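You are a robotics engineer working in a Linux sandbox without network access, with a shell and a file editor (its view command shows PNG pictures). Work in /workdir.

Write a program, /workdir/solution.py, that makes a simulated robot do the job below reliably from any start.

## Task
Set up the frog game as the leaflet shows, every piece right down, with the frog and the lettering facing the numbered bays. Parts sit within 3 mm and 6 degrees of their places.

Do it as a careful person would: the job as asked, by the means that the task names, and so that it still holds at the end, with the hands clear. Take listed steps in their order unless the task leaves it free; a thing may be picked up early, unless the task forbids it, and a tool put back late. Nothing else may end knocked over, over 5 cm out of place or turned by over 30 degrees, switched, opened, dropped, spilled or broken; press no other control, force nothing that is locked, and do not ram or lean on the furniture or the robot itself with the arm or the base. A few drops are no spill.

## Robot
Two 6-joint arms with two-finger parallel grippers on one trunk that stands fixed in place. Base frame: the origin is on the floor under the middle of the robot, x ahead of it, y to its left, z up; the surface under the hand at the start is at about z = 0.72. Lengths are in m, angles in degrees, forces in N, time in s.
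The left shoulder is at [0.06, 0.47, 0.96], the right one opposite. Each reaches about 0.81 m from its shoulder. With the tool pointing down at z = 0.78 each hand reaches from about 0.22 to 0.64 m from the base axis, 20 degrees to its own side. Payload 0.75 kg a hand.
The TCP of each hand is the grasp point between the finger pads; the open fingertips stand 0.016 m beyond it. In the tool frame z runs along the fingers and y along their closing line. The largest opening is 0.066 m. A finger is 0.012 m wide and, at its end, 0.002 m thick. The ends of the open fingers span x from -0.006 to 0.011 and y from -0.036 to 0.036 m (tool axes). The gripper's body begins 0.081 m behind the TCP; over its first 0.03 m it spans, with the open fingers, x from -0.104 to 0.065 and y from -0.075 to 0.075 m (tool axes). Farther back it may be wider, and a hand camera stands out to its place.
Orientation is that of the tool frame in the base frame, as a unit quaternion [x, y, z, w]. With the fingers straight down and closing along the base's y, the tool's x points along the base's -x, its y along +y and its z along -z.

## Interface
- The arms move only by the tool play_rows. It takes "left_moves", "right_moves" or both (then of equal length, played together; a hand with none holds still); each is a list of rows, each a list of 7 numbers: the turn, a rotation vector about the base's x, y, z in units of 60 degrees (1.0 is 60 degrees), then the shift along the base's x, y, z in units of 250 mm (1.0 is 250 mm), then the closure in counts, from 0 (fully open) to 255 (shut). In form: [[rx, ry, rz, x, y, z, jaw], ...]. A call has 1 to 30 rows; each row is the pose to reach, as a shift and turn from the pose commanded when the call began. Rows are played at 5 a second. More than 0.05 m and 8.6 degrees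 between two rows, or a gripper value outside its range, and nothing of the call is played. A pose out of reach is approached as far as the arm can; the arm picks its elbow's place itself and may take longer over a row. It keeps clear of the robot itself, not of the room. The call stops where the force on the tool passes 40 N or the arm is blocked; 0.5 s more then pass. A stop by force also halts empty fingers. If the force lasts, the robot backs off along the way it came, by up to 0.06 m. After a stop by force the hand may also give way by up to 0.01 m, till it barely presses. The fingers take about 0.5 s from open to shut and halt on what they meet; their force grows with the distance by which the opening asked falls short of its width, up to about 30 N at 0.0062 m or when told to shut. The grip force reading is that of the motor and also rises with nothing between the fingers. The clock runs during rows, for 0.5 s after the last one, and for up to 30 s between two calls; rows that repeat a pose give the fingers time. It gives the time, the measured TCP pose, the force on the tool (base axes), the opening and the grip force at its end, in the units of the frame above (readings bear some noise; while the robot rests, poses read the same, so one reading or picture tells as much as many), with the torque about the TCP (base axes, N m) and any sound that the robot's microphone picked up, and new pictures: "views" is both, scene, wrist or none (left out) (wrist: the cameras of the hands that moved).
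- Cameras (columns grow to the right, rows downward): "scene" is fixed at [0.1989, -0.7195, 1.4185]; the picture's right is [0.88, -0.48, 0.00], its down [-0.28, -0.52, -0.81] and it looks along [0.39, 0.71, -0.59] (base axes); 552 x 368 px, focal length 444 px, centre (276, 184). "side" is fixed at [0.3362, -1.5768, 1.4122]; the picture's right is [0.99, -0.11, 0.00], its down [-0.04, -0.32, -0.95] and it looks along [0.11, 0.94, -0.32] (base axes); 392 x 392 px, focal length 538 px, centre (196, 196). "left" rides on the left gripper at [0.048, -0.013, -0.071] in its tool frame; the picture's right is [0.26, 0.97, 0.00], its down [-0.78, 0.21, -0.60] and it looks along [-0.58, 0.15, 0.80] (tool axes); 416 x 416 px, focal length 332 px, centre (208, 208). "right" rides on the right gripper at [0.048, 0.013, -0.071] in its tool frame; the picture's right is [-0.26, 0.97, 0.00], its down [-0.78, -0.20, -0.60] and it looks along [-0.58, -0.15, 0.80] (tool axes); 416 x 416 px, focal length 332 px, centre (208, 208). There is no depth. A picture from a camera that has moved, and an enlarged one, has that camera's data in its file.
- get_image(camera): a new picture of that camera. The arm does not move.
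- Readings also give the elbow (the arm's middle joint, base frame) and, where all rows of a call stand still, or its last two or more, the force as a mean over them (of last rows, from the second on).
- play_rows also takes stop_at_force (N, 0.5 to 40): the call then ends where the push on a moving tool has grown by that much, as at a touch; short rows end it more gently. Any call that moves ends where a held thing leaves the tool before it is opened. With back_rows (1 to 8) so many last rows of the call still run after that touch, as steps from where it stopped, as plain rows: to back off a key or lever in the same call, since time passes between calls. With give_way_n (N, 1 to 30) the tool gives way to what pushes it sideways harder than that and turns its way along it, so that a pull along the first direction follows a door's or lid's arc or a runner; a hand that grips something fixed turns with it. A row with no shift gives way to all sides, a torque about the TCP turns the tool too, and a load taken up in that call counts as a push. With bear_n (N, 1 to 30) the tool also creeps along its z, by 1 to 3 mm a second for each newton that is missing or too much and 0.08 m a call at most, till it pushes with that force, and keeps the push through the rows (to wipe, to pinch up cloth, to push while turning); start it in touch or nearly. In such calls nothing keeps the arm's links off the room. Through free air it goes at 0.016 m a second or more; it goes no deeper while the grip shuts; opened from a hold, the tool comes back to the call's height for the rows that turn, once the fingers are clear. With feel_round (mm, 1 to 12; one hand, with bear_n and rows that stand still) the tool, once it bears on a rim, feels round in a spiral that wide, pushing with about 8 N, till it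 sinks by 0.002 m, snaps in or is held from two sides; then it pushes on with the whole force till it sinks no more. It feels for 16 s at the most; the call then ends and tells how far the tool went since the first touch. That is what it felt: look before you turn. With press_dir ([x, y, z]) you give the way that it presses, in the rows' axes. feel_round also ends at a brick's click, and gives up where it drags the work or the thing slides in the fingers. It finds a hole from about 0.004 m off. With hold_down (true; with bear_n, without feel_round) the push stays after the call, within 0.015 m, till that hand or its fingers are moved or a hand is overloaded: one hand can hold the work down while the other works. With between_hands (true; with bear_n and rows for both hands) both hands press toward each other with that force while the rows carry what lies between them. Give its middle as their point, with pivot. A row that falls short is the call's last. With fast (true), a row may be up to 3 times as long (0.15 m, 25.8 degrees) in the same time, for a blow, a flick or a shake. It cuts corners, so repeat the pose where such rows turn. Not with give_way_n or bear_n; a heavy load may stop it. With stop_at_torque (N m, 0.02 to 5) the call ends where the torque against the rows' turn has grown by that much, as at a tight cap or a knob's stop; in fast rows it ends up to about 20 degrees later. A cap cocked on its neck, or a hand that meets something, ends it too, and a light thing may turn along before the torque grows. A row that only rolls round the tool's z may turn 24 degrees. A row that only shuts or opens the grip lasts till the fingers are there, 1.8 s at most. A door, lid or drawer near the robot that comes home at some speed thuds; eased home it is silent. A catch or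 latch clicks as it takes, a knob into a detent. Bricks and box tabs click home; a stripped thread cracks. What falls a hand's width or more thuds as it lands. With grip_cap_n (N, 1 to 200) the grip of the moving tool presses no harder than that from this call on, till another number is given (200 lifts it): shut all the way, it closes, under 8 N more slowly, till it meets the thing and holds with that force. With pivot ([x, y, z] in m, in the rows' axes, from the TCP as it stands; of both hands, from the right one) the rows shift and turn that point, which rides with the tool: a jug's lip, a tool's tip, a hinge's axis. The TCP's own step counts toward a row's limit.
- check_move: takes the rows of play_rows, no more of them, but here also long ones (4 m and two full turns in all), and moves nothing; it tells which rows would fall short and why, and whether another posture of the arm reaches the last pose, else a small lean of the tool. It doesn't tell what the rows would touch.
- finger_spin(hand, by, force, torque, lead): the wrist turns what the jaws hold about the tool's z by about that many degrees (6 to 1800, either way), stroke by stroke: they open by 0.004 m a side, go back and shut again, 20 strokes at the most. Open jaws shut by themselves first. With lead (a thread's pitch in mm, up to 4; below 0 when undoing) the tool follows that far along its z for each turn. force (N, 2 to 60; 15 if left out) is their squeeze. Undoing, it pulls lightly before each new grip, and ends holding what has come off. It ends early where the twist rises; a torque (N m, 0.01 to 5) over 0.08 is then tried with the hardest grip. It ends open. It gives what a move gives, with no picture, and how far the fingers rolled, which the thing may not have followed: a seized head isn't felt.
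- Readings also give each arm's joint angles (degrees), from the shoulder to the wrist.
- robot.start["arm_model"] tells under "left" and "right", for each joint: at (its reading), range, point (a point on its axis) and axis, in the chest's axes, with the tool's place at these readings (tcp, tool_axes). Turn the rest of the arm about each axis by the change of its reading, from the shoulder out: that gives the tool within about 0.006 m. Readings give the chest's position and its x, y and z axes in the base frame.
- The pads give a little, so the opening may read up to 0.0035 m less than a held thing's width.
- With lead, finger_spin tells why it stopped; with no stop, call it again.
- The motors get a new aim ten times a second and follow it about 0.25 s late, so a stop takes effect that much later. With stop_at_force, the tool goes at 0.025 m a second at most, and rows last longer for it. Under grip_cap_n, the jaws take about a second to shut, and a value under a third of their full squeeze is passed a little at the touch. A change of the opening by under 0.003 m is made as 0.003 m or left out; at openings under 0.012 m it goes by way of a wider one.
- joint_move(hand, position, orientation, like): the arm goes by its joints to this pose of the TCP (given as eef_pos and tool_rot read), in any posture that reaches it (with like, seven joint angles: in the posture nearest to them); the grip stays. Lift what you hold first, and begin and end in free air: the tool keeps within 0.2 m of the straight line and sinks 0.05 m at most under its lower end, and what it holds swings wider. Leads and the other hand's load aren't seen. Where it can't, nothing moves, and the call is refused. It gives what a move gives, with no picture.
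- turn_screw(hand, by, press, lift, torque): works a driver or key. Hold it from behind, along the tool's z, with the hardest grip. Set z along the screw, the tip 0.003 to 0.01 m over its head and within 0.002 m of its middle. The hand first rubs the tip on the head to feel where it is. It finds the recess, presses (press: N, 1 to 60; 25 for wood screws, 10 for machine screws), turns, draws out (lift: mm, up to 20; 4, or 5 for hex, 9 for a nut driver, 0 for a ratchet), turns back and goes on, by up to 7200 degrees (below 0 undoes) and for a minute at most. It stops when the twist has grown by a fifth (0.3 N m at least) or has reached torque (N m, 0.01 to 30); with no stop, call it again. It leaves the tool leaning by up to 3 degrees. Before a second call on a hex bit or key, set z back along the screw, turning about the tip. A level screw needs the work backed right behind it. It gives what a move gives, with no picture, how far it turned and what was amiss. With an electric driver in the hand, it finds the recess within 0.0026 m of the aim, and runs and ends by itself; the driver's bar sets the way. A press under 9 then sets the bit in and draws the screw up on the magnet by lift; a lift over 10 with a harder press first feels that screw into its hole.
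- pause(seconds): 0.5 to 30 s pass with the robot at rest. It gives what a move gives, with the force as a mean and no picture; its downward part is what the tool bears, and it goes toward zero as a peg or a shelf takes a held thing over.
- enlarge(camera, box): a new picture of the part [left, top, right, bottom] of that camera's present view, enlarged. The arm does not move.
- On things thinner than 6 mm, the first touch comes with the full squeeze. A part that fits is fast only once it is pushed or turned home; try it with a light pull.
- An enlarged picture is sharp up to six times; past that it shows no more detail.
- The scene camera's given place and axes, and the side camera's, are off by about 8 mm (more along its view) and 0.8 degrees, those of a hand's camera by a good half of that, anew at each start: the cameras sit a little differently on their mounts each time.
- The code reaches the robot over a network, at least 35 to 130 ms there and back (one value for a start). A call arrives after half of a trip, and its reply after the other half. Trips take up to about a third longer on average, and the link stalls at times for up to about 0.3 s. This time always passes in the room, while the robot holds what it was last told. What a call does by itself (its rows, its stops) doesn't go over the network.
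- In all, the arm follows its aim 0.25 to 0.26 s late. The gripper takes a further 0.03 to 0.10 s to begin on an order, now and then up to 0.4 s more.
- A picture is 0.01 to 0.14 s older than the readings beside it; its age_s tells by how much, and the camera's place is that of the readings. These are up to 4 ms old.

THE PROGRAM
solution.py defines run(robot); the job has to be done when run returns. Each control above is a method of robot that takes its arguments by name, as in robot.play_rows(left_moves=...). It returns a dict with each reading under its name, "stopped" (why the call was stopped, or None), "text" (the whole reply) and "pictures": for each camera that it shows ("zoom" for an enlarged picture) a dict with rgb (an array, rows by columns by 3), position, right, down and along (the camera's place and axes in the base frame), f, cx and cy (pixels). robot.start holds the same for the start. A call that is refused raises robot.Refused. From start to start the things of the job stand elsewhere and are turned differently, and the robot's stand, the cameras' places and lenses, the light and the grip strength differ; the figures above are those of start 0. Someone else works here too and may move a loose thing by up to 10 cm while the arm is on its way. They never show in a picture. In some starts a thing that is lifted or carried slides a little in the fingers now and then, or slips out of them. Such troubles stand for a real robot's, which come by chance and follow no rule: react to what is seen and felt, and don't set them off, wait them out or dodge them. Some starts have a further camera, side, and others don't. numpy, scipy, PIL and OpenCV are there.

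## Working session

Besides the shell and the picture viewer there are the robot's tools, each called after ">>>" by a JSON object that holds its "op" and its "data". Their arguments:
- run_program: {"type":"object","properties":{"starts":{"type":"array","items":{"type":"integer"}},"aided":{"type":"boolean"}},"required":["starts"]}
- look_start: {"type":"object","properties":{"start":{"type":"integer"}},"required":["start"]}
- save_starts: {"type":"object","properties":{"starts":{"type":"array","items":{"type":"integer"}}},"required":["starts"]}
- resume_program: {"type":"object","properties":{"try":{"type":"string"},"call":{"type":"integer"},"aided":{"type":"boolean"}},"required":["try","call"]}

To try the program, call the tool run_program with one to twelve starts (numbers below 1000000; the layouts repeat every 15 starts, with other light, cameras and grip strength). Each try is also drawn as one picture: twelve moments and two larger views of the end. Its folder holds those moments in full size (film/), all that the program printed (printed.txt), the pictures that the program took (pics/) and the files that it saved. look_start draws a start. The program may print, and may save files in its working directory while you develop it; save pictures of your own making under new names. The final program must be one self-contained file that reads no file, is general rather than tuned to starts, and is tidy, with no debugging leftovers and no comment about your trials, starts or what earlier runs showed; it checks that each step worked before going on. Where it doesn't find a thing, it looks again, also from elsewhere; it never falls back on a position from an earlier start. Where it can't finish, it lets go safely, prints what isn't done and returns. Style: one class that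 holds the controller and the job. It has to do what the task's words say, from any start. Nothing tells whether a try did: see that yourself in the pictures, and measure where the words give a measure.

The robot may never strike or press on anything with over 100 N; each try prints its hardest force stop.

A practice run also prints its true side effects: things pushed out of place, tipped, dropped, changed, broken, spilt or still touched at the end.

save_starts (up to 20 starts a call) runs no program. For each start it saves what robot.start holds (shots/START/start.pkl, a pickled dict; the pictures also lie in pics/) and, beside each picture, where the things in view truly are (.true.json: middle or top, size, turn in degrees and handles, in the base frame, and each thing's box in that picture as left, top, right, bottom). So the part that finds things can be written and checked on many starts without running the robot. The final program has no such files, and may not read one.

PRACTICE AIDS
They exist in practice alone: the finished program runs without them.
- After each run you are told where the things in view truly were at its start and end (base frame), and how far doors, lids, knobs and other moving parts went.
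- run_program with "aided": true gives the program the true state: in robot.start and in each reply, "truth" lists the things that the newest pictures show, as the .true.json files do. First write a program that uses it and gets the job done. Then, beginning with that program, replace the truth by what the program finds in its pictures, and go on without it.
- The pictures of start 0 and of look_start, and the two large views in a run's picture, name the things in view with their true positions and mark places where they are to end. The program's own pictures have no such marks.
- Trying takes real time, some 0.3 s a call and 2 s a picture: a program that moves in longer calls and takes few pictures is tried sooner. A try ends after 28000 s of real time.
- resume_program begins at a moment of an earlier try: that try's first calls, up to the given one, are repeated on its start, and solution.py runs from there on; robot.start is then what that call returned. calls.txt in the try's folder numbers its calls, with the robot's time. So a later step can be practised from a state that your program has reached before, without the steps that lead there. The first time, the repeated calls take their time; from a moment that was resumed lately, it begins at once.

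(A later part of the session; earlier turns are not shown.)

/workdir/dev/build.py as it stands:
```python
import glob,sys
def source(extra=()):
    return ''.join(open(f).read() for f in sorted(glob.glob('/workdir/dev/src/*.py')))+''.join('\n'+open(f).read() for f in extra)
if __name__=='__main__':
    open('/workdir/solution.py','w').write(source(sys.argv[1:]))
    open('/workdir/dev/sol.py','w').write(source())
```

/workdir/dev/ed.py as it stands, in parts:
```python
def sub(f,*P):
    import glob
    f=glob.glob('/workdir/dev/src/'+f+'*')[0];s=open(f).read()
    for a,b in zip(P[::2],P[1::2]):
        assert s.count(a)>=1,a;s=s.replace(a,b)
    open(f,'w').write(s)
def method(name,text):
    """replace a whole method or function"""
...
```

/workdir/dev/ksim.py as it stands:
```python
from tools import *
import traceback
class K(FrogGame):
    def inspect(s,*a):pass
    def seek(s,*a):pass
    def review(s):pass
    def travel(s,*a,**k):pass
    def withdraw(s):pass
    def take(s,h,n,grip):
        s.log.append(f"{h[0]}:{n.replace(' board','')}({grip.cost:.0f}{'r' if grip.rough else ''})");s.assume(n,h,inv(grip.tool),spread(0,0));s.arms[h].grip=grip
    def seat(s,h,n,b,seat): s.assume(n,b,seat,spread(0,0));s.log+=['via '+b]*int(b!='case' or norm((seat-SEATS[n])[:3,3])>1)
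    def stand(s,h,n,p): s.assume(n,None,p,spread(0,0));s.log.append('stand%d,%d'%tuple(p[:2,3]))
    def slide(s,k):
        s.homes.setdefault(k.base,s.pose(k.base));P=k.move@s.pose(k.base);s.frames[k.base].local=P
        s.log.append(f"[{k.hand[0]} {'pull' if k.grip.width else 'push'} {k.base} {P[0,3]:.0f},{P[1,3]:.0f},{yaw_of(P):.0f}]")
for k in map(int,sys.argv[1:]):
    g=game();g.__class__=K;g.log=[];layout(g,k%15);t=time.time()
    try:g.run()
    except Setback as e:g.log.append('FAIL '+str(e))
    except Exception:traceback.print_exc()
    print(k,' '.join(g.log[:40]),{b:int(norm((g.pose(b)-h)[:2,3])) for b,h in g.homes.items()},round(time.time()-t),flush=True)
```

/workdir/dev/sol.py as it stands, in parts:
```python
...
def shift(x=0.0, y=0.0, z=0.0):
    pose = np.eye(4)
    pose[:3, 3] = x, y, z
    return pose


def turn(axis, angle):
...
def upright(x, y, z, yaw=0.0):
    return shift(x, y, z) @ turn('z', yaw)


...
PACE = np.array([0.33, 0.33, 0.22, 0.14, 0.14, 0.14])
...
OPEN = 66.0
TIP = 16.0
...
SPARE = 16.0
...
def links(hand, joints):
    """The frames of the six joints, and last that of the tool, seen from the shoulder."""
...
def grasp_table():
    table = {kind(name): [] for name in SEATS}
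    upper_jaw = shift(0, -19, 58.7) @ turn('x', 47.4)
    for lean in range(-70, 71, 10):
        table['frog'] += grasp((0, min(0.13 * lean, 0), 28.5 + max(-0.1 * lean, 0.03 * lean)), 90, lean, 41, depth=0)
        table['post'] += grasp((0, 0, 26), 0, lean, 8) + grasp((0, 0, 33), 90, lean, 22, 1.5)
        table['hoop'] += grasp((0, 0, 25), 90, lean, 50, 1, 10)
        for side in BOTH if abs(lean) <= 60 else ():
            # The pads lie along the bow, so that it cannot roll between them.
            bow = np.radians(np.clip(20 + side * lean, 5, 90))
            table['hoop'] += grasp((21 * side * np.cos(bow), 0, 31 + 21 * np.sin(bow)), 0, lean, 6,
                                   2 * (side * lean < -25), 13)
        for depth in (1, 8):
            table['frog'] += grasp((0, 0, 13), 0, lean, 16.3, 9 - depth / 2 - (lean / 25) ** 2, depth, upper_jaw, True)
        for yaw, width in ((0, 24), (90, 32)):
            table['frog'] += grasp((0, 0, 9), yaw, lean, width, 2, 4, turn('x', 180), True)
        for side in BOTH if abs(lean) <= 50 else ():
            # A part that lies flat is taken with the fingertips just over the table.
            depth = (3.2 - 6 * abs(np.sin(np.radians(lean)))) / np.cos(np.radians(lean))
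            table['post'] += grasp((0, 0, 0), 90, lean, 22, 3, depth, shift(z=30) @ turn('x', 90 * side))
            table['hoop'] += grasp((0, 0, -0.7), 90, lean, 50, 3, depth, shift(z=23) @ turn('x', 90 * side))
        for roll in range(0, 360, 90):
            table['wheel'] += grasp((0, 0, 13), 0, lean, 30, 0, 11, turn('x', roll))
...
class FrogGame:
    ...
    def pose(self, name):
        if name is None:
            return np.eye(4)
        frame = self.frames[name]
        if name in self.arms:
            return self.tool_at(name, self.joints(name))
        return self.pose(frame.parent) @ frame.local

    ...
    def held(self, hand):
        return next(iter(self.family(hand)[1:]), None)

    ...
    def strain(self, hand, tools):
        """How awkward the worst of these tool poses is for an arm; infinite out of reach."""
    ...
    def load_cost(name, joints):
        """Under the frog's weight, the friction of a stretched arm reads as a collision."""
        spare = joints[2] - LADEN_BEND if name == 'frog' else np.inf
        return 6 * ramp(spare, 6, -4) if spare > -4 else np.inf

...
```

```bash
cd /workdir && cat dev/src/50_plan.py
```

```text
    # --------------------------------------------------------------------- planning

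    def obstacles(self, without):
        """Nested boxes round all but the named things; the robot gets a wider berth."""
        found = [(pose, np.array(half), [], 0) for name, pose, half in ROOM if name not in without]
        for name, pose, form in self.scene(without):
            inner = [(inv(pose @ solid.frame), solid.half) for solid in form.solids]
            found.append((pose @ shift(*form.centre), form.half, inner, BERTH.get(name, 0)))
        return found

    @staticmethod
    def gaps(points, obstacles, enough):
        """How far each point is from the obstacles, up to a distance that is enough."""
        least = np.full(len(points), float(enough))
        low, high = points.min(0), points.max(0)
        for pose, half, inner, berth in obstacles:
            extent = np.abs(pose[:3, :3]) @ half + enough + berth
            if (pose[:3, 3] - extent > high).any() or (pose[:3, 3] + extent < low).any():
                continue
            near = np.flatnonzero((np.abs(apply(inv(pose), points)) < half + enough + berth).all(1))
            for back, size in (inner or [(inv(pose), half)]) if len(near) else ():
                least[near] = np.minimum(least[near], box_distance(apply(back, points[near]), size) - berth)
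        return least

    def clearance(self, points, obstacles, enough=40):
        return self.gaps(points, obstacles, enough).min()

    def arm_points(self, hand, joints, gap=None):
        parts = self.arm_parts(hand, joints, self.arms[hand].gap if gap is None else gap)
        return np.vstack([apply(pose, form.skin) for _, pose, form in parts])

    def strain(self, hand, tools):
        """How awkward the worst of these tool poses is for an arm; infinite out of reach."""
        worst, last = 0, None
        for tool in tools:
            joints = self.joints_for(hand, tool)
            if joints is None or last is not None and np.abs(joints - last).max() > 70:
                return np.inf
            room = np.minimum(joints - LOWEST, HIGHEST - joints) * [1, 1, 0.7, 1, 1, 1]
            worst, last = max(worst, 3 * (ramp(room, 14, 0) ** 2).sum()), joints
        return worst

    def grasp_cost(self, hand, grip, pose, obstacles):
        """The cost of taking or leaving a thing at this pose with this grasp."""
        tool = pose @ grip.tool
        tools = [tool, tool @ shift(z=-STANDOFF), shift(z=LIFT) @ tool]
        cost = self.strain(hand, tools) if tool[2, 2] < -0.1 else np.inf
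        if cost == np.inf:
            return cost
        room = min(self.clearance(self.arm_points(hand, self.joints_for(hand, tool), grip.opening), obstacles, 14)
                   for tool in tools[:2])
        return cost + 4 * ramp(room, 14, 3) ** 2 + self.failures[hand, id(grip)] if room > 3 else np.inf

    @staticmethod
    def load_cost(name, joints):
        """Under the frog's weight, the friction of a stretched arm reads as a collision."""
        spare = joints[2] - LADEN_BEND if name == 'frog' else np.inf
        return 6 * ramp(spare, 6, -4) if spare > -4 else np.inf

    def pick_options(self, name, ignore=()):
        """Cost, hand and grasp of every way to take a part as it is, the best first."""
        holder = self.frames[name].parent
        if holder in self.arms:
            return [(0, holder, Record(**{**vars(self.arms[holder].grip), 'tool': inv(self.frames[name].local)}))]
        obstacles, pose = self.obstacles([name, *ignore, *self.arms]), self.pose(name)
        options = [(grip.cost + self.grasp_cost(hand, grip, pose, obstacles), hand, grip)
                   for hand in self.arms for grip in GRASPS[kind(name)]]
        return sorted((option for option in options if option[0] < np.inf), key=lambda option: option[0])

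    def best_transfer(self, name, options, base, seat):
        """The best of these grasps for seating a part, and the way round in which it goes."""
        obstacles = self.obstacles([name, *self.arms])
        best = Record(cost=np.inf)
        for cost, hand, grip in options:
            for twin in TWINS[kind(name)] if cost < best.cost and not grip.rough else ():
                pose = self.pose(base) @ seat @ twin
                total = cost + 4 * (pose @ grip.tool)[2, 1] ** 2
                if total < best.cost:
                    total += self.grasp_cost(hand, grip, pose, obstacles)
                if total < best.cost:
                    total += self.load_cost(name, self.joints_for(hand, pose @ grip.tool))
                if total < best.cost:
                    best = Record(cost=total, hand=hand, grip=grip, seat=seat @ twin)
        return best

    def free_sockets(self, name):
        """The empty sockets that a part fits."""
        taken = [self.pose(part)[:3, 3] for part in SEATS if part in self.known and self.frames[part].parent in BASES]
        return [(base, seat) for part, base, seat in SOCKETS if kind(part) == kind(name)
                and all(norm(apply(self.pose(base), seat[:3, 3]) - place) > 10 for place in taken)]

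    def stopovers(self, name):
        """Places for a part, each as a base or None, a pose in it and a cost."""
        twins = TWINS[kind(name)]
        if name in PACKED:
            yield from ((base, seat @ twin, 0) for base, seat in self.free_sockets(name) for twin in twins)
        crowd = self.obstacles([name, 'table', *self.arms])
        rests = [stance @ twin for stance in STANCES[kind(name)][:4] for twin in twins if np.abs(twin[2, :3]).max() > 0.99]
        for spot in self.random.uniform((250, -480, TABLE), (680, 480, TABLE), (2000 * self.is_loose(name), 3)):
            room = self.clearance(spot[None], crowd, 200) - norm(SHAPES[kind(name)].half[:2])
            for yaw in self.random.uniform(0, 360, 8 * (room > 25)):
                yield None, upright(*spot, yaw) @ self.random.choice(rests), 2 * ramp(room, 70, 25)

    def best_stopover(self, name, options):
        """Where to put a part so that it can be taken better, by the same hand or the other."""
        obstacles = self.obstacles([name, *self.arms])
        onward = []
        for hand, grip in product(self.arms, GRASPS[kind(name)]):
            costs = [self.best_transfer(name, [(grip.cost, hand, grip)], *place).cost
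                     for place in [('case', SEATS[name]), *self.free_sockets(name)]]
            righting = grip.cost + 10 * grip.tool[2, 2] if grip.rough and 0.6 < abs(grip.tool[0, 2]) < 0.8 else min(costs)
            onward.append((min(costs[0], 16 + righting), hand, grip))
        onward.sort(key=lambda way: way[0])

        def outlook(pose, enough):
            least = 40 + min(norm(pose[:3, 3] - SHOULDER[hand]) for hand in self.arms) / 25
            for cost, hand, grip in onward:
                if cost < min(least, enough):
                    least = min(least, cost + self.grasp_cost(hand, grip, pose, obstacles))
            return least

        starts = [self.reach(hand, self.pose(name) @ grip.tool) for _, hand, grip in options]
        best, now = Record(cost=np.inf, later=np.inf, gain=0), outlook(self.pose(name), np.inf)
        for count, (base, local, crowding) in enumerate(self.stopovers(name)):
            if count > 1200 and best.gain > 3:
                break
            pose, later = self.pose(base) @ local, None
            for (cost, hand, grip), start in zip(options, starts):
                tool = pose @ grip.tool
                joints = self.joints_for(hand, tool) if cost < best.cost and tool[2, 2] < -0.2 else None
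                if joints is None:
                    continue
                cost += crowding + np.abs(joints - start) @ PACE / 15 + self.load_cost(name, joints)
                if cost < best.cost and later is None:
                    later = outlook(pose, best.cost - options[0][0])
                if cost < best.cost and cost + later < best.cost:
                    cost += later + self.grasp_cost(hand, grip, pose, obstacles)
                    if cost < best.cost:
                        best = Record(cost=cost, later=later, gain=now - later, hand=hand, grip=grip, base=base, seat=local)
        return best

    def is_loose(self, name):
        return self.frames[name].parent not in BASES or name not in PACKED or self.pose(name)[2, 2] < 0.9

    def remoteness(self, base, parts):
        """A function that tells for poses of a base how hard these parts are to seat."""
        def stretch(hand, wrists):
            beyond = np.maximum(norm(wrists - SHOULDER[hand], axis=-1) - 550, 0) / 12
            return np.minimum(beyond ** 2, 8 + beyond)

        terms = []
        for name in parts:
            pose, held = self.pose(name), self.frames[name].parent in self.arms
            options = self.pick_options(name)
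            hand = options[0][1] if options else 'left' if pose[1, 3] > 0 else 'right'
            costs, wrists = [], []
            known = {id(grip): cost for cost, taker, grip in options if taker == hand}
            for grip in [options[0][2]] if held else GRASPS[kind(name)]:
                wrist = apply(grip.tool, [0, 0, -HAND])
                seats = np.array([apply(SEATS[name] @ twin, wrist) for twin in TWINS[kind(name)]])
                seats = seats[seats[:, 2] > (130 if name == 'wheel' else 0)]
                if grip.rough or not len(seats):
                    continue
                if base == 'case':
                    cost = known.get(id(grip), grip.cost + 12 + stretch(hand, apply(pose, wrist)))
                    costs += [min(cost, grip.cost + 3) if self.is_loose(name) else cost] * len(seats)
                    wrists += list(seats)
                else:
                    guess = grip.cost + 4 + stretch(hand, apply(self.pose('case'), seats)).min()
                    costs.append(min(guess, self.best_transfer(name, [(grip.cost, hand, grip)], 'case', SEATS[name]).cost))
                    wrists.append(apply(inv(self.pose(base)) @ pose, wrist))
            terms.append((1 if terms else 3, hand, np.array(costs), np.array(wrists)))

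        def measure(poses):
            return sum(weight * (costs + stretch(hand, wrists @ poses[:, :3, :3].transpose(0, 2, 1)
                                                 + poses[:, None, :3, 3])).min(1)
                       for weight, hand, costs, wrists in terms)
        return measure

    def best_stroke(self, base, measure, ignore=()):
        """The straight pull or push that lowers a measure of a base's pose the most."""
        family, start = self.family(base), self.pose(base)
        now, strokes = measure(start[None])[0], []
        for member in [base] if base == 'case' else family:
            local = inv(start) @ self.pose(member)
            for handle, way in product(HANDLES.get(kind(member), ()), circle(24)):
                pad, poses = apply(local, handle.pad), [start]
                while len(poses) < (26 if handle.inward is None else 13):
                    if handle.inward is not None and poses[-1][:3, :3] @ handle.inward @ way < 0.94:
                        break
                    point = apply(poses[-1], pad)
                    lever = (point - poses[-1][:3, 3]) * [1, 1, 0]
                    swing = np.cross(lever, 10 * way)[2] / (lever @ lever + (0.9 * norm(SHAPES[base].half[:2])) ** 2)
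                    poses.append(upright(*point + 10 * way, np.degrees(swing)) @ shift(*-point) @ poses[-1])
                gains = now - measure(np.array(poses)) - 0.08 * np.arange(len(poses))
                gains[:3] = 0
                strokes.append((gains, poses, member, local, handle))
        crowd = self.obstacles([*family, *ignore, 'table', *self.arms])
        skin = np.vstack([apply(inv(start) @ self.pose(name), SHAPES[kind(name)].skin[::3]) for name in family])
        needed = min(15, self.clearance(apply(start, skin), crowd) - 4)
        best = Record(gain=0, worth=0)
        for gains, poses, member, local, handle in sorted(strokes, key=lambda stroke: -stroke[0].max()):
            if gains.max() <= max(best.worth, 1.5):
                break
            free = next((i for i, pose in enumerate(poses)
                         if self.clearance(apply(pose, skin), crowd, 15) < needed), len(poses))
            for hand, grip in product(self.arms, handle.grips):
                tools = [pose @ local @ grip.tool for pose in poses[:free]]
                reached = next((i for i, tool in enumerate(tools) if self.strain(hand, [tools[0], tool]) == np.inf), free)
                if self.held(hand) or reached < 2 or gains[:reached].max() <= best.worth:
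                    continue
                last = gains[:reached].argmax()
                cost = (grip.cost + self.grasp_cost(hand, grip, start @ local, self.obstacles([member, *self.arms]))
                        + self.grasp_cost(hand, grip, poses[last] @ local, crowd))
                worth = gains[last] / (1 + cost / 40)
                if worth > best.worth:
                    best = Record(gain=gains[last], worth=worth, base=base, member=member, hand=hand, grip=grip,
                                  move=poses[last] @ inv(start))
        return best
```

```bash
cd /workdir && cat dev/src/80_job.py
```

```text
    # ---------------------------------------------------------------------- the job

    def viewer(self, name):
        """The free hand that is nearest to a thing."""
        return min(self.arms, key=lambda hand: (bool(self.held(hand)),
                                                norm(self.pose(name)[:3, 3] - SHOULDER[hand])))

    def withdraw(self):
        for hand in sorted(self.arms, key=lambda hand: not self.route(hand, REST, 30)):
            self.travel(hand, REST, False)

    def survey(self):
        """Finds everything, and calibrates both arms on the holes in the case's deck."""
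        self.withdraw()
        self.seek(['case'])
        for hand in ('right', 'left'):
            self.inspect(hand, 'case', 5)
            self.travel(hand, REST, False)
        self.seek(['block', 'rack', 'frog', 'wheel'])
        if self.overhang(self.pose('frog')[:3, 3], 'block') < 0:
            self.attach('frog', 'block')
        # Of two like parts, the one with the farther seat goes in first.
        self.order.sort(key=lambda name: (list(GRASPS).index(kind(name)), -norm(
            (self.pose('case') @ SEATS[name])[:3, 3] - SHOULDER[self.viewer(name)])))

    def pending(self):
        return [name for name in self.order if name not in self.done]

    def bring_nearer(self, name, least):
        """Slides the case or the part's holder where that gains enough; tells whether it did."""
        batch = [part for part in self.pending() if ('board' in part) == ('board' in name)]
        strokes = [self.best_stroke('case', self.remoteness('case', batch))]
        holder = self.root(name)
        if holder in ('rack', 'block'):
            riders = [part for part in batch if self.root(part) == holder]
            strokes.append(self.best_stroke(holder, self.remoteness(holder, riders)))
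        stroke = max(strokes, key=lambda stroke: stroke.gain)
        if stroke.gain > least:
            self.slide(stroke)
        return stroke.gain > least

    def make_room(self, name):
        """Slides away a base that keeps the hand from a part, or the case from its best place."""
        needs = {}
        if self.pick_options(name):
            measure = self.remoteness('case', [name])
            wanted = {holder: self.best_stroke('case', measure, self.family(holder)) for holder in ('block', 'rack')}
            holder = max(wanted, key=lambda holder: wanted[holder].gain)
            if wanted[holder].gain:
                needs[holder] = apply(wanted[holder].move @ self.pose('case'), SHAPES['case'].skin)
        else:
            for base in BASES:
                for _, hand, grip in self.pick_options(name, self.family(base))[:base != self.root(name)]:
                    skin = self.arm_points(hand, self.reach(hand, self.pose(name) @ grip.tool), grip.opening)
                    needs[base] = skin[self.gaps(skin, self.obstacles([name, 'table', *self.arms]), 14) < 14]
        for base, points in needs.items():
            def in_the_way(poses):
                gaps = [box_distance(apply(inv(pose), points)[:, :2], SHAPES[base].half[:2]) for pose in poses]
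                return norm(np.maximum(30 - np.array(gaps), 0), 4, axis=1) / 5

            stroke = self.best_stroke(base, in_the_way)
            if stroke.gain:
                return self.slide(stroke)
        raise Setback(f'no grasp takes the {name} to its seat')

    def put_down(self, name, way):
        if way.cost == np.inf:
            raise Setback(f'there is no place for the {name}')
        if way.base:
            self.seat(way.hand, name, way.base, way.seat)
        else:
            self.stand(way.hand, name, way.seat)

    def fetch(self, name):
        """Takes a part, or else does something that makes it easier to take or to seat."""
        self.inspect(self.viewer(name), self.root(name), 1)
        options = self.pick_options(name)
        if self.is_loose(name) and not options:
            return self.make_room(name)
        direct = self.best_transfer(name, options, 'case', SEATS[name])
        if direct.cost > AWKWARD and self.bring_nearer(name, 9):
            return
        if options and direct.cost > max(AWKWARD, options[0][0] + 3):
            stopover = self.best_stopover(name, options)
            if stopover.gain > 3 and (stopover.later < AWKWARD or direct.cost == np.inf):
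                self.take(stopover.hand, name, stopover.grip)
                return self.put_down(name, stopover)
        if direct.cost < np.inf:
            self.take(direct.hand, name, direct.grip)
        elif not self.bring_nearer(name, 2):
            self.make_room(name)

    def advance(self, name):
        """Does the next thing that brings a part nearer to its seat."""
        hand = self.frames[name].parent
        if hand not in self.arms:
            return self.fetch(name)
        options = self.pick_options(name)
        way = self.best_transfer(name, options, 'case', SEATS[name])
        self.tries[name] += 1
        if way.cost == np.inf or self.tries[name] % 4 == 0:
            return self.put_down(name, self.best_stopover(name, options))
        self.seat(hand, name, 'case', way.seat)
        self.done.add(name)

    def set_up(self):
        while self.pending() and self.moves[self.pending()[0]] < 24:
            self.moves[self.pending()[0]] += 1
            self.advance(self.pending()[0])
            if not self.pending():
                self.review()

    def review(self):
        """Looks the game over from both sides; what has left its seat is to be done again."""
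        points = np.vstack([self.landmarks(name)[:5] for name in SEATS])
        sightings = {name: [] for name in SEATS}
        for hand in self.arms:
            self.travel(OTHER[hand], REST, False)
            if self.face(hand, points, (340, 480), (40, 70), ignore=SEATS):
                view = self.picture(hand)
                for name in SEATS if self.observe(view, hand, 'case') else ():
                    sightings[name].append(self.observe(view, hand, name) or self.observe(
                        self.picture(hand, self.landmarks(name)), hand, name))
        for name in SEATS:
            if sightings[name] == [False, False]:
                self.lose(name)
            elif (self.frames[name].local - SEATS[name])[2, 3] > 2.5:
                self.done.remove(name)
        if self.pending():
            raise Setback('out of place: ' + ', '.join(self.pending()))

    def tidy_up(self):
        """Slides what was pulled into reach back to where it stood."""
        for base, home in [*reversed(self.homes.items())] * 2:
            corners = circle(4) * 110

            def astray(poses):
                return np.array([norm(apply(pose, corners) - apply(home, corners)) / 8 for pose in poses])

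            for _ in range(6):
                error = inv(home) @ self.pose(base)
                if norm(error[:2, 3]) < 30 and abs(yaw_of(error)) < 18:
                    break
                self.inspect(self.viewer(base), base, 1)
                stroke = self.best_stroke(base, astray)
                if not stroke.gain:
                    break
                self.slide(stroke)

    def back_off(self):
        """Gets the hands clear of whatever they were at, keeping what they still hold."""
        for hand, arm in self.arms.items():
            name = self.held(hand)
            if name:
                self.relax(hand)
                if arm.gap < arm.grip.width / 4:
                    self.lose(name)
            if arm.engaged and self.held(hand):
                arm.engaged = False
                self.glide(hand, shift(z=LIFT - PEG) @ self.pose(hand), 15)
            elif arm.engaged:
                self.let_go(hand)

    def take_stock(self):
        """Looks anew at the things still needed, and seeks those that are gone."""
        laden = any(self.held(hand) for hand in self.arms)
        for name in dict.fromkeys(['case', *([] if laden else map(self.root, self.pending()))]):
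            if name not in self.known:
                self.seek([name])
            self.inspect(self.viewer(name), self.root(name), 1)

    def persist(self, step, tries, *recovery):
        """Repeats a step till it runs through, recovering in between; tells whether it did."""
        for attempt in range(tries):
            try:
                for action in (self.back_off, *recovery, step) if attempt else (step,):
                    action()
                return True
            except (Setback, self.robot.Refused) as trouble:
                print('Setback:', trouble)
        return False

    def put_aside(self):
        for name in filter(None, map(self.held, self.arms)):
            self.put_down(name, self.best_stopover(name, self.pick_options(name)))

    def clear_hands(self):
        """Lowers what is still held on to whatever lies below, lets go and withdraws."""
        for hand in filter(self.held, self.arms):
            name = self.held(hand)
            obstacles = self.obstacles([hand, name])
            skin = np.vstack([self.arm_points(hand, self.joints(hand)), self.landmarks(name)])
            drop = next(drop for drop in range(0, 900, 3) if self.clearance(skin - [0, 0, drop], obstacles) < 5)
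            self.glide(hand, shift(z=-drop) @ self.pose(hand))
            self.attach(name, None)
            self.let_go(hand)
        self.withdraw()

    def run(self):
        if self.persist(self.survey, 4):
            self.persist(self.set_up, 14, self.take_stock)
            self.persist(self.put_aside, 3)
            self.persist(self.tidy_up, 6)
        self.persist(self.clear_hands, 4)
        print('Not done: ' + ', '.join(self.pending()) if self.pending() else 'The game is set up.')


def run(robot):
    FrogGame(robot).run()
```

```bash
cd /workdir && cat dev/src/60_move.py
```

```text
    # ----------------------------------------------------------------------- moving

    def lag(self, hand, joints, heading):
        """How far each joint's command has to lead it, going this way, against friction and weight."""
        stretch = max(norm(apply(links(hand, joints)[-1], [0, 0, -0.7 * HAND])[:2]) / 500, 0.45)
        rising = np.array([0.12, -0.1 - 0.25 * stretch, 0, 0.2, 0.1, 0.2])
        falling = np.array([-0.12, 0.4 - 2.4 * stretch, -0.85, -0.2, -0.35, -0.2])
        sag = give(hand, joints, np.array([0, 0, self.weight(hand)]))
        learnt = self.arms[hand].learnt
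        return sag + 0.6 * np.abs(sag) * heading + np.where(heading > 0, rising + learnt[1], falling + learnt[0])

    def play(self, hand, commands, **options):
        """Plays joint commands, one a row; tells whether all of them ran."""
        arm = self.arms[hand]
        path = [arm.command]
        for command in commands:
            count = int(strides(hand, [path[-1], command])[0] / 0.95) + 1
            path += list(np.linspace(path[-1], command, count + 1)[1:])
        for first in range(1, len(path), 30):
            before = links(hand, arm.command)[-1]
            tools = [links(hand, command)[-1] for command in path[first:first + 30]]
            rows = [np.r_[np.degrees(log(tool @ inv(before))[:3]) / 60,
                          (tool - before)[:3, 3] / 250, arm.jaw].tolist() for tool in tools]
            reply = self.take_readings(self.robot.play_rows(**{hand + '_moves': rows}, **options))
            arm.command = path[first + len(rows) - 1]
            if reply['stopped'] or any('out of reach' in key for key in reply):
                arm.command, arm.in_step = arm.read, False
                return False
        return True

    def synchronise(self, hand):
        """Makes the robot's own idea of the commanded pose the same as ours."""
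        arm = self.arms[hand]
        command = self.neutral(hand)
        tool = shift(*SHOULDER[hand]) @ links(hand, command)[-1]
        try:
            self.take_readings(self.robot.joint_move(
                hand=hand, position=(tool[:3, 3] / 1000).tolist(),
                orientation=Rotation.from_matrix(tool[:3, :3]).as_quat().tolist(),
                like=np.insert(command, 2, 0).tolist()))
        except self.robot.Refused:
            return
        arm.command, arm.in_step = command, True

    def commands(self, hand, path):
        """Commands that take the true joints along a path, despite offsets and friction."""
        arm = self.arms[hand]
        last, commands = self.joints(hand), []
        extra = arm.command - arm.read - self.lag(hand, last, arm.heading)
        for joints in path:
            moving = np.abs(joints - last) > 0.05
            arm.heading = np.where(moving, np.sign(joints - last), arm.heading)
            last, extra = np.where(moving, joints, last), extra * ~moving
            commands.append(joints - arm.offsets + self.lag(hand, joints, arm.heading) + extra)
        return np.array(commands)

    def follow(self, hand, commands, rest=3):
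        if not self.play(hand, [*commands, *[commands[-1]] * rest]):
            raise Setback(f'the {hand} arm was stopped')

    def reach(self, hand, tool):
        joints = self.joints_for(hand, tool, LEEWAY)
        if joints is None:
            raise Setback(f'the {hand} arm does not reach')
        return joints

    def line(self, hand, origin, tool, speed):
        """The joints, row by row, along a straight move of the tool."""
        twist = log(inv(origin) @ tool)
        count = int(max(norm(twist[3:]), 200 * norm(twist[:3])) * 5 / speed) + 2
        return np.array([self.reach(hand, origin @ exp(twist * share)) for share in eased(count)])

    def glide(self, hand, tool, speed=30.0):
        """A straight move through free air, which also teaches the joints' present lag."""
        arm, start = self.arms[hand], self.joints(hand)
        path = self.line(hand, self.pose(hand), tool, speed)
        self.follow(hand, self.commands(hand, path), 5)
        miss = np.clip(path[-1] - self.joints(hand), -0.6, 0.6) * (np.abs(path[-1] - start) > 0.25)
        arm.learnt[(arm.heading > 0).astype(int), range(6)] += 0.35 * miss
        arm.learnt = np.clip(arm.learnt, -0.9, 0.9)

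    def wrist_steps(self, hand, point):
        """Steps of the wrist that shift a point by a millimetre in x or y, or turn it a degree.

        Shoulder and elbow have too much friction for such small moves."""
        twists = joint_twists(hand, self.joints(hand), shift(*-point) @ self.pose(hand + ' base'))[:, 3:]
        effect = np.vstack([twists[3:5], np.degrees(twists[2]), 0.08 * np.eye(3)])
        return np.vstack([np.zeros((3, 3)), np.linalg.pinv(effect)[:, :3]])

    def settle(self, hand, tool):
        """Glides to a pose, and again if the joints stuck on the way."""
        for _ in range(3):
            self.glide(hand, tool, 20)
            if norm((tool - self.pose(hand))[:3, 3] * [1, 1, 0.7]) < 1.7:
                break

    def relax(self, hand):
        """Eases the command back to where the arm is, so that it no longer pushes."""
        arm = self.arms[hand]
        self.play(hand, np.linspace(arm.command, self.neutral(hand), 6)[1:])

    def neutral(self, hand):
        read = self.arms[hand].read
        return read + (self.lag(hand, read, 1) + self.lag(hand, read, -1)) / 2

    def set_gap(self, hand, gap, rest=4):
        arm = self.arms[hand]
        arm.jaw = float(np.clip(255 * (1 - gap / OPEN), 0, 255))
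        self.play(hand, [arm.command] * rest)

    def route(self, hand, goal, effort):
        """Corners of a joint path that keeps the arm and its load clear, or None."""
        load = self.family(hand)[1:]
        start = self.joints(hand)
        # An arm may begin inside a zone that is only kept clear as a precaution.
        obstacles = [obstacle for obstacle in self.obstacles([hand, *load])
                     if obstacle[2] or self.clearance(self.arm_points(hand, start), [obstacle]) > -10]
        carried = [apply(self.frames[name].local, SHAPES[kind(name)].skin) for name in load]

        def room(joints):
            points = [apply(self.tool_at(hand, joints), skin) for skin in carried]
            return self.gaps(np.vstack([self.arm_points(hand, joints), *points]), obstacles, 40)

        def clear(a, b):
            # Near its ends, the path may be as tight as they are.
            length, done = 45 * np.abs(b - a) @ PACE + 1e-6, 0
            while done < length:
                joints = a + (b - a) * done / length
                need = np.min([np.minimum(0.8 * gaps, gaps - 2) + 20 * ramp(np.abs(joints - end) @ PACE, 1, 6)
                               for end, gaps in ends], axis=0)
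                spare = (room(joints) - np.minimum(need, 20)).min()
                if spare < 0:
                    return False
                done += spare + 14
            return True

        def shortened(corners):
            skip = next((i for i in range(len(corners) - 1, 1, -1) if clear(corners[0], corners[i])), 1)
            return corners[:1] + shortened(corners[skip:]) if corners else []

        ends = [(start, room(start)), (goal, room(goal))]
        if clear(start, goal):
            return [start, goal]
        # Two trees of paths grow from the ends, first straight up and then at random.
        trees = [[start]], [[goal]]
        for attempt in range(effort):
            side, wild = attempt % 2, attempt >= 8
            branch = trees[side][self.random.integers(len(trees[side])) if wild else -1]
            step = HOIST + wild * self.random.normal(size=6) * self.random.uniform(1, 6) / PACE
            branch = branch + [np.clip(branch[-1] + step, LOWEST, HIGHEST)]
            if clear(branch[-1], branch[-2]):
                trees[side].append(branch)
                other = min(trees[1 - side], key=lambda path: np.abs(path[-1] - branch[-1] - HOIST) @ PACE)
                if clear(branch[-1], other[-1]):
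                    return shortened(other + branch[::-1] if side else branch + other[::-1])
        return None

    def sweep(self, hand, corners, pace):
        """Moves the joints from corner to corner, at this share of their full speed."""
        path, shares = [], np.linspace(0, 1, 21)
        for a, b in zip(corners, corners[1:]):
            rows = np.r_[0, strides(hand, np.linspace(a, b, 21)).cumsum()] / pace
            path += [a + (b - a) * np.interp(share * rows[-1], rows, shares) for share in eased(int(rows[-1]) + 4)]
        self.follow(hand, self.commands(hand, path))

    def travel(self, hand, goal, may_ask=True, gap=OPEN):
        """Goes to a posture round all that is known, sending the other arm away if need be."""
        if not self.arms[hand].in_step:
            self.synchronise(hand)
        if may_ask:
            self.make_way(hand, [goal])
        free = not self.held(hand)
        if free and gap < self.arms[hand].gap - 2:
            self.set_gap(hand, gap)
        corners = self.route(hand, goal, 30)
        if corners is None and may_ask:
            self.travel(OTHER[hand], REST, False)
        corners = corners or self.route(hand, goal, 1500)
        if corners is None:
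            raise Setback('there is no clear way')
        self.sweep(hand, corners, 0.8 if free else 0.6)
        if free and gap > self.arms[hand].gap + 2:
            self.set_gap(hand, gap)

    def make_way(self, hand, postures):
        """Sends the other arm to rest if it is near any of these postures."""
        other = self.obstacles([hand, 'stand', *self.things, *(name for name, _, _ in ROOM)])
        if any(self.clearance(self.arm_points(hand, joints), other) < 35 for joints in postures):
            self.travel(OTHER[hand], REST, False)
```

```bash
cd /workdir && cat dev/src/70_handle.py; cat dev/ed.py
```

```text
    # --------------------------------------------------------------------- handling

    def confirm(self, hand, name):
        """Looks at a thing and what it rides on, and breaks off if it has been moved."""
        before, root = self.pose(name), self.root(name)
        points = self.landmarks(name)
        view = self.picture(hand, np.vstack([points, points.mean(0) + circle(8) * 45]))
        seen = self.observe(view, hand, root)
        if seen and root != name:
            self.observe(view, hand, name)
        if seen is False or norm((self.pose(name) - before)[:3, 3]) > 8:
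            raise Setback(f'the {name} is not where it was')

    def close_in(self, hand, name, grip):
        """Brings the open fingers round a thing, watching that it stays, and shuts them."""
        def tool(back):
            return self.pose(name) @ grip.tool @ shift(z=-back)

        arm = self.arms[hand]
        self.failures[hand, id(grip)] += 1
        self.make_way(hand, self.line(hand, tool(STANDOFF), tool(0), 200))
        self.travel(hand, self.reach(hand, tool(STANDOFF)), gap=grip.opening)
        self.confirm(hand, name)
        arm.grip, arm.engaged = grip, True
        self.glide(hand, tool(STANDOFF - 20))
        self.confirm(hand, name)
        self.settle(hand, tool(0))
        if grip.width:
            self.set_gap(hand, 0, 5)
            if arm.gap < grip.width / 4 and name in self.pending():
                self.lose(name)
            if not max(0.9 * grip.width - 1.6, 0.6) < arm.gap < grip.width + 3 + 6 * (grip.rough or name == 'case'):
                raise Setback(f'the fingers did not close on the {name} as they should')
        self.failures[hand, id(grip)] -= 1

    def let_go(self, hand):
        """Opens the fingers and draws them back the way they came."""
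        arm = self.arms[hand]
        self.relax(hand)
        self.set_gap(hand, arm.grip.opening)
        arm.engaged = False
        ways = [self.pose(hand) @ shift(z=-STANDOFF * share) for share in (1, 0.8, 0.6, 0.4)]
        self.glide(hand, next((tool for tool in ways if self.joints_for(hand, tool, LEEWAY) is not None), ways[-1]), 40)

    def draw_in(self, hand):
        """Drags a heavy part along the table till the elbow is bent enough to lift it."""
        start = self.pose(hand)
        bend = LADEN_BEND + 10 * norm(start[:2, 2])
        inward = unit(SHOULDER[hand] - apply(start, [0, 0, -HAND]))[:2]
        for _ in range(4):
            if self.joints(hand)[2] > bend:
                break
            ways = (shift(*inward * far, 3) @ start for far in range(5, 200, 5))
            tool = next(tool for tool in ways if self.reach(hand, tool)[2] > bend + 4)
            self.play(hand, self.commands(hand, self.line(hand, self.pose(hand), tool, 15)))

    def take(self, hand, name, grip):
        """Grips a part and lifts it clear."""
        root = self.root(name)
        self.close_in(hand, name, grip)
        # The pads square the part up; along them it stays as it stood.
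        askew = log(inv(self.pose(hand)) @ self.pose(name) @ grip.tool) * [0, 1, 0, 1, 0, 1]
        into = adjoint(grip.tool)
        cov = into @ spread(4 if grip.rough else 1.5, (1, 0.6, 1)) @ into.T
        if root == 'frog':
            self.draw_in(hand)
        self.loosen(root, spread((0, 0, 1), (2, 2, 0)))
        self.assume(name, hand, exp(askew) @ inv(grip.tool), cov)
        self.glide(hand, shift(z=PEG + 3) @ self.pose(hand), 8)
        # A frog that lay on its side may come to hang from its jaw.
        hangs = name == 'frog' and abs(self.pose(name)[2, 0]) > 0.8
        self.glide(hand, shift(z=LIFT - PEG + 30 * hangs) @ self.pose(hand))
        self.arms[hand].engaged = False
        if hangs:
            self.check_hold(hand, name)

    def surroundings(self, name, base):
        """Points on a part, and round it on the base below."""
        points = self.landmarks(name)
        below = np.vstack([points[:10], points.mean(0) + circle(10) * 55])
        below[:, 2] = self.pose(base)[2, 3] if base else TABLE
        return np.vstack([points, below])

    def watch(self, hand, name, base, earlier):
        """Has the other hand look, from a new side, at a part and the base under it."""
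        viewer, points = OTHER[hand], self.surroundings(name, base)
        form = SHAPES[kind(name)]
        size = norm(form.half)
        if not any(self.face(viewer, points, (190 + size, far + size), (low, 60), earlier, [name], form.paint)
                   for far, low in ((320, 22), (560, 15))):
            return None
        earlier.append(self.joints(viewer))
        view = self.picture(viewer, points)
        if base and self.observe(view, viewer, base) is False:
            raise Setback(f'the {base} is not where it was')
        seen = self.observe(view, viewer, name)
        return self.find_swung(view, hand, name) if seen is False else seen

    def find_swung(self, view, hand, name):
        """Seeks a part that has swung between the pads."""
        pinch, camera = self.pose(hand) @ shift(z=TIP - 4), self.pose(OTHER[hand] + ' camera')
        poses = [pinch @ turn('y', angle) @ inv(pinch) @ self.pose(name) for angle in range(-84, 85, 12)]
        fits = [self.align(view, camera, pose, self.members(name), self.slack(name) + spread(3, 4)) for pose in poses]
        fit, pose = max(zip(fits, poses), key=lambda trial: trial[0].matched)
        if fit.score < 0.65:
            return False
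        self.assume(name, hand, inv(self.pose(hand)) @ pose @ exp(fit.twist), self.slack(name) + spread(2, 3))
        return self.observe(view, OTHER[hand], name)

    def check_hold(self, hand, name):
        """Looks how a part sits in the fingers, and breaks off if it has swung."""
        before, earlier = self.frames[name].local, []
        for _ in range(4):
            seen = self.watch(hand, name, None, earlier)
            if seen:
                break
        if seen is False or np.degrees(norm(log(inv(before) @ self.frames[name].local)[:3])) > 12:
            raise Setback(f'the {name} has turned in the fingers')

    def work_in(self, hand, name, goal, entry):
        """Lowers a part into its seat, circling a little so that it finds its way in."""
        point, against = goal[:3, 3], np.zeros(2)
        steps, tool = self.wrist_steps(hand, point), goal @ inv(self.frames[name].local)

        def height():
            return self.pose(name)[2, 3] - point[2]

        def press(top, bottom, radius, rows):
            drift = (self.pose(hand) - tool)[:2, 3]
            against[:] -= unit(drift) * np.clip(norm(drift) - 1, 0, 3)
            path = [self.reach(hand, shift(*against, top + (bottom - top) * share) @ tool) for share in eased(rows)]
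            commands = self.commands(hand, path)
            commands[:, 3:] = (path + self.neutral(hand) - self.joints(hand))[:, 3:]
            phase = np.arange(rows) * 2 * np.pi / 7
            circling = np.c_[np.cos(phase), np.sin(phase), 0.4 * np.sin(phase * 0.62)] * radius
            circling *= ramp(np.minimum(np.arange(rows) + 1, np.arange(rows)[::-1]), 0, 4)[:, None]
            self.follow(hand, commands + circling @ steps.T, 2)

        aim = entry - 5
        press(height(), aim, 1.5, 24)
        for radius in (3, 4.5):
            if height() > entry - 3:
                press(aim, aim - 1, radius, 28)
                aim -= 1
        if height() > entry - 3:
            return
        press(aim, -1.5, 1.5, 24)
        for depth in (1.5, 4.5):
            if height() > 0.8:
                press(-depth, -depth - 3, 2.5, 18)

    def glance(self, hand, name, base):
        """Looks at a part and the base under it with both cameras, from where they are.

        Tells whether they agree with its being there."""
        self.loosen(name, self.slack(name) / 100)
        seen = []
        for viewer in (OTHER[hand], hand):
            view = self.picture(viewer, self.surroundings(name, base))
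            self.observe(view, viewer, base)
            seen.append(self.observe(view, viewer, name))
        return True in seen or False not in seen

    def doubt(self, name, other):
        """The standard deviation of a thing's place as seen from another, in its worst direction."""
        matrix = self.relative(name, other)[3:]
        return np.sqrt(np.linalg.eigvalsh(matrix @ self.cov @ matrix.T)[-1])

    def seat(self, hand, name, base, seat):
        """Carries the held part over its seat, lines it up by sight and puts it in."""
        def tool(lift):
            # A side board comes down a little way off the back board.
            away = shift(x=-0.5 * (lift - entry - 4) * (kind(name) == 'side'))
            return shift(z=lift) @ self.pose(base) @ seat @ away @ inv(self.frames[name].local)

        entry, earlier, sighted = 12 if name == 'wheel' else PEG, [], False
        self.make_way(hand, self.line(hand, tool(LIFT), tool(0), 200))
        self.travel(hand, self.reach(hand, tool(LIFT)))
        self.arms[hand].engaged = True
        self.loosen(name, self.slack(name) / 50)
        for _ in range(7):
            seen = self.watch(hand, name, base, earlier)
            if seen is False:
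                self.loosen(name, self.slack(name))
            if seen:
                self.glide(hand, tool(entry + (10 if sighted else 16)))
                if sighted and self.glance(hand, name, base) and self.doubt(name, base) < 1.1:
                    break
            sighted = sighted or seen
        else:
            raise Setback(f'cannot make out how the {name} sits in the fingers')
        self.settle(hand, tool(entry + 4))
        self.work_in(hand, name, self.pose(base) @ seat, entry)
        self.loosen(base, spread((0, 0, 0.2), (0.5, 0.5, 0)))
        seen = self.glance(hand, name, base)
        miss = (self.pose(name) - self.pose(base) @ seat)[:3, 3]
        if not seen or norm(miss[:2]) > 3.5 or miss[2] > entry / 3:
            raise Setback(f'the {name} did not go in')
        self.assume(name, base, seat, SEATED[kind(name)] + spread(0.5, (0.3, 0.3, 1.5)))
        self.let_go(hand)
        if not self.glance(hand, name, base) or (self.frames[name].local - seat)[2, 3] > 2:
            raise Setback(f'the {name} is not right down')

    def stand(self, hand, name, pose):
        """Sets the held part down on the table."""
        def tool(lift):
            return shift(z=lift) @ pose @ inv(self.frames[name].local)

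        self.make_way(hand, self.line(hand, tool(LIFT), tool(0), 200))
        self.travel(hand, self.reach(hand, tool(LIFT)))
        self.check_hold(hand, name)
        self.arms[hand].engaged = True
        self.glide(hand, tool(8))
        self.follow(hand, self.commands(hand, self.line(hand, self.pose(hand), tool(-3), 5)))
        self.assume(name, None, pose, spread((0.05, 0.05, 4), (3, 3, 0.2)) if pose[2, 2] > 0.99 else spread(4, 3))
        self.let_go(hand)

    def slide(self, stroke):
        """Pulls or pushes a base along the table."""
        hand, base = stroke.hand, stroke.base
        self.travel(OTHER[hand], REST, False)
        self.close_in(hand, stroke.member, stroke.grip)
        start = self.pose(base)
        self.homes.setdefault(base, start)
        if not stroke.grip.width:
            self.glide(hand, self.pose(hand) @ shift(z=PUSH_GAP - 6), 20)
        tool = self.pose(hand)
        way = (stroke.move @ tool - tool)[:3, 3]
        path = self.line(hand, tool, shift(*unit(way) * (2 if stroke.grip.width else 6)) @ stroke.move @ tool, 25)
        path = np.pad(path, ((4, 5), (0, 0)), 'edge')
        # The arm leans into the drag and lifts a little; else it would press the base down.
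        drag = TABLE_FRICTION * self.weight(base) * (unit(way) + [0, 0, 0.3])
        leads = [give(hand, joints, drag * min(row / 8, 1)) for row, joints in enumerate(path)]
        self.play(hand, self.commands(hand, path) + leads)
        moved = self.pose(hand) @ inv(tool) @ start
        self.assume(base, None, upright(*moved[:2, 3], TABLE, yaw_of(moved)) @ STANCES[base][0],
                    spread((0.05, 0.05, 8), (15, 15, 0.2)))
        self.let_go(hand)
        if not self.observe(self.picture(hand), hand, base):
            self.inspect(self.viewer(base), base, 1)
        if (self.pose(base) @ inv(start) @ tool - tool)[:3, 3] @ way < 0.5 * way @ way:
            self.failures[hand, id(stroke.grip)] += 10

def sub(f,*P):
    import glob
    f=glob.glob('/workdir/dev/src/'+f+'*')[0];s=open(f).read()
    for a,b in zip(P[::2],P[1::2]):
        assert s.count(a)>=1,a;s=s.replace(a,b)
    open(f,'w').write(s)
def method(name,text):
    """replace a whole method or function"""
    import glob,re
    for f in glob.glob('/workdir/dev/src/*.py'):
        s=open(f).read();m=re.search(r'^( *)def %s\('%name,s,re.M)
        if m and len(m.group(1))<=4:
            e=re.search(r'^ {0,%d}\S'%len(m.group(1)),s[s.index('\n',m.start())+1:],re.M)
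            e=len(s) if not e else s.index('\n',m.start())+1+e.start()
            open(f,'w').write(s[:m.start()]+(text.strip('\n')+('\n\n' if m.group(1) else '\n\n\n') if text else '')+s[e:]);return
    raise KeyError(name)
```

```bash
cd /workdir && cat > tmp/e.py <<'EOF'
import sys; sys.path.insert(0,'dev')
from ed import *
method('grasp','''
def grasp(pad, yaw, lean, width, cost=0.0, depth=7.0, frame=np.eye(4), rough=False, erect=False):
    """Tool poses in a thing's frame, with the fingertips this deep beyond the pad point.

    A rough grasp only serves to shift a thing about; an erect one only holds it upright."""
    tool = frame @ upright(*pad, yaw) @ turn('y', 180 - lean) @ shift(z=depth - TIP)
    return [Record(tool=tool @ turn('z', roll), width=width, cost=cost + (lean / 25) ** 2, rough=rough,
                   erect=erect, opening=min(OPEN, width + SPARE) if width else 0) for roll in (0, 180)]
''')
sub('20',"""    upper_jaw = shift(0, -19, 58.7) @ turn('x', 47.4)
""","""    upper_jaw, head = shift(0, -19, 58.7) @ turn('x', 47.4), shift(0, -26, 53.4) @ turn('x', 38)
""","""            table['frog'] += grasp((0, 0, 13), 0, lean, 16.3, 9 - depth / 2 - (lean / 25) ** 2, depth, upper_jaw, True)
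""","""            table['frog'] += grasp((0, 0, 13), 0, lean, 16.3, 13 - depth / 2 - (lean / 25) ** 2, depth, upper_jaw, True, True)
        for depth in (12, 19):
            table['frog'] += grasp((0, 0, 0), 0, lean, 39, 9 - depth / 3 - (lean / 25) ** 2, depth, head, True)
""")
sub('50',"""        cost = self.strain(hand, tools) if tool[2, 2] < -0.1 else np.inf
        if cost == np.inf:
            return cost
""","""        cost = self.strain(hand, tools) if tool[2, 2] < -0.1 else np.inf
        if cost == np.inf or grip.erect and pose[2, 2] < 0.9:
            return np.inf
""","""            righting = grip.cost + 10 * grip.tool[2, 2] if grip.rough and 0.6 < abs(grip.tool[0, 2]) < 0.8 else min(costs)
""","""            rights = grip.rough and not grip.erect and 0.6 < abs(grip.tool[0, 2]) < 0.9
            righting = grip.cost + 10 * grip.tool[2, 2] if rights else min(costs)
""","""                cost += crowding + np.abs(joints - start) @ PACE / 15 + self.load_cost(name, joints)
""","""                cost += crowding + self.carry_cost(hand, grip, start, joints) + self.load_cost(name, joints)
""","""    def pick_options(self""",'''    @staticmethod
    def carry_cost(hand, grip, start, goal):
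        """Long ways cost, and so does tilting what is only roughly held."""
        ups = [links(hand, joints)[-1][2, :3] for joints in np.linspace(start, goal, 3 * grip.rough)]
        return np.abs(goal - start) @ PACE / 15 + 5 * norm(np.diff(ups, 2, axis=0))

    def pick_options(self''')
EOF
python3 tmp/e.py && cat dev/x4.py && cat dev/kdrop.py | head -40 && python3 dev/build.py dev/debug.py dev/x4.py && (export OMP_NUM_THREADS=1; (timeout 500 python3 dev/ksim.py 0 3 | cut -c1-170 | head -30) & (timeout 500 python3 dev/ksim.py 10 11 | cut -c1-170 | head -30 > tmp/k2.txt); wait; cat tmp/k2.txt)
```

```text
def experiment(g):
    def frog():
        for _ in range(8):
            if 'frog' not in g.done: g.advance('frog')
    g.persist(g.survey,2) and g.persist(frog,3,g.take_stock)
# kinematic test of dropped parts: args part count seed
from tools import *
a=sys.argv[1:];sys.argv=sys.argv[:1]
from ksim import K
rng=np.random.default_rng(int(a[2]));n=a[0]
for i in range(int(a[1])):
    g=game();g.__class__=K;g.log=[];layout(g,5);t=time.time()
    for p in SEATS:
        if p==n:break
        g.assume(p,'case',SEATS[p],spread(0,0));g.done.add(p)
    while True:
        k=rng.integers(len(STANCES[kind(n)]));P=upright(*rng.uniform((280,-450),(700,-50)),720,rng.uniform(0,360))@STANCES[kind(n)][k]
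        if g.clearance(apply(P,SHAPES[kind(n)].skin),g.obstacles([n,'table',*g.arms]))>5:break
    g.assume(n,None,P,spread(0,0))
    try:
        for _ in range(9):
            if n not in g.done:g.advance(n)
    except Setback as e:g.log.append('FAIL')
    print(k,P[:2,3].round(),n in g.done,' '.join(g.log),round(time.time()-t),flush=True)
The game is set up.
0 [l pull case 356,19,14] r:frog(12r) stand574,-402 r:frog(1) r:post 2(0) r:post 1(0) r:wheel(4) r:hoop 2(1) r:hoop 1(0) l:back(0) l:side 2(0) l:side 1(0) [r push case 38
The game is set up.
3 [l pull case 350,-14,12] r:frog(3r) stand602,-399 r:frog(1) r:post 2(0) r:post 1(0) r:wheel(4) r:hoop 2(0) r:hoop 1(0) l:back(0) l:side 2(1) l:side 1(0) [r push case 41
The game is set up.
10 [l pull case 347,37,175] r:frog(3r) stand618,-441 r:frog(0) r:post 1(1) r:post 2(1) r:wheel(1) [r push block 526,-254,-114] [r pull case 364,-39,161] r:hoop 1(3) r:hoo
The game is set up.
11 [l pull case 343,-8,-86] r:frog(3r) stand672,-413 r:frog(1) r:post 1(0) r:post 2(0) r:wheel(0) r:hoop 1(1) r:hoop 2(0) l:back(1) [r pull case 328,122,-97] l:side 2(0) 
```

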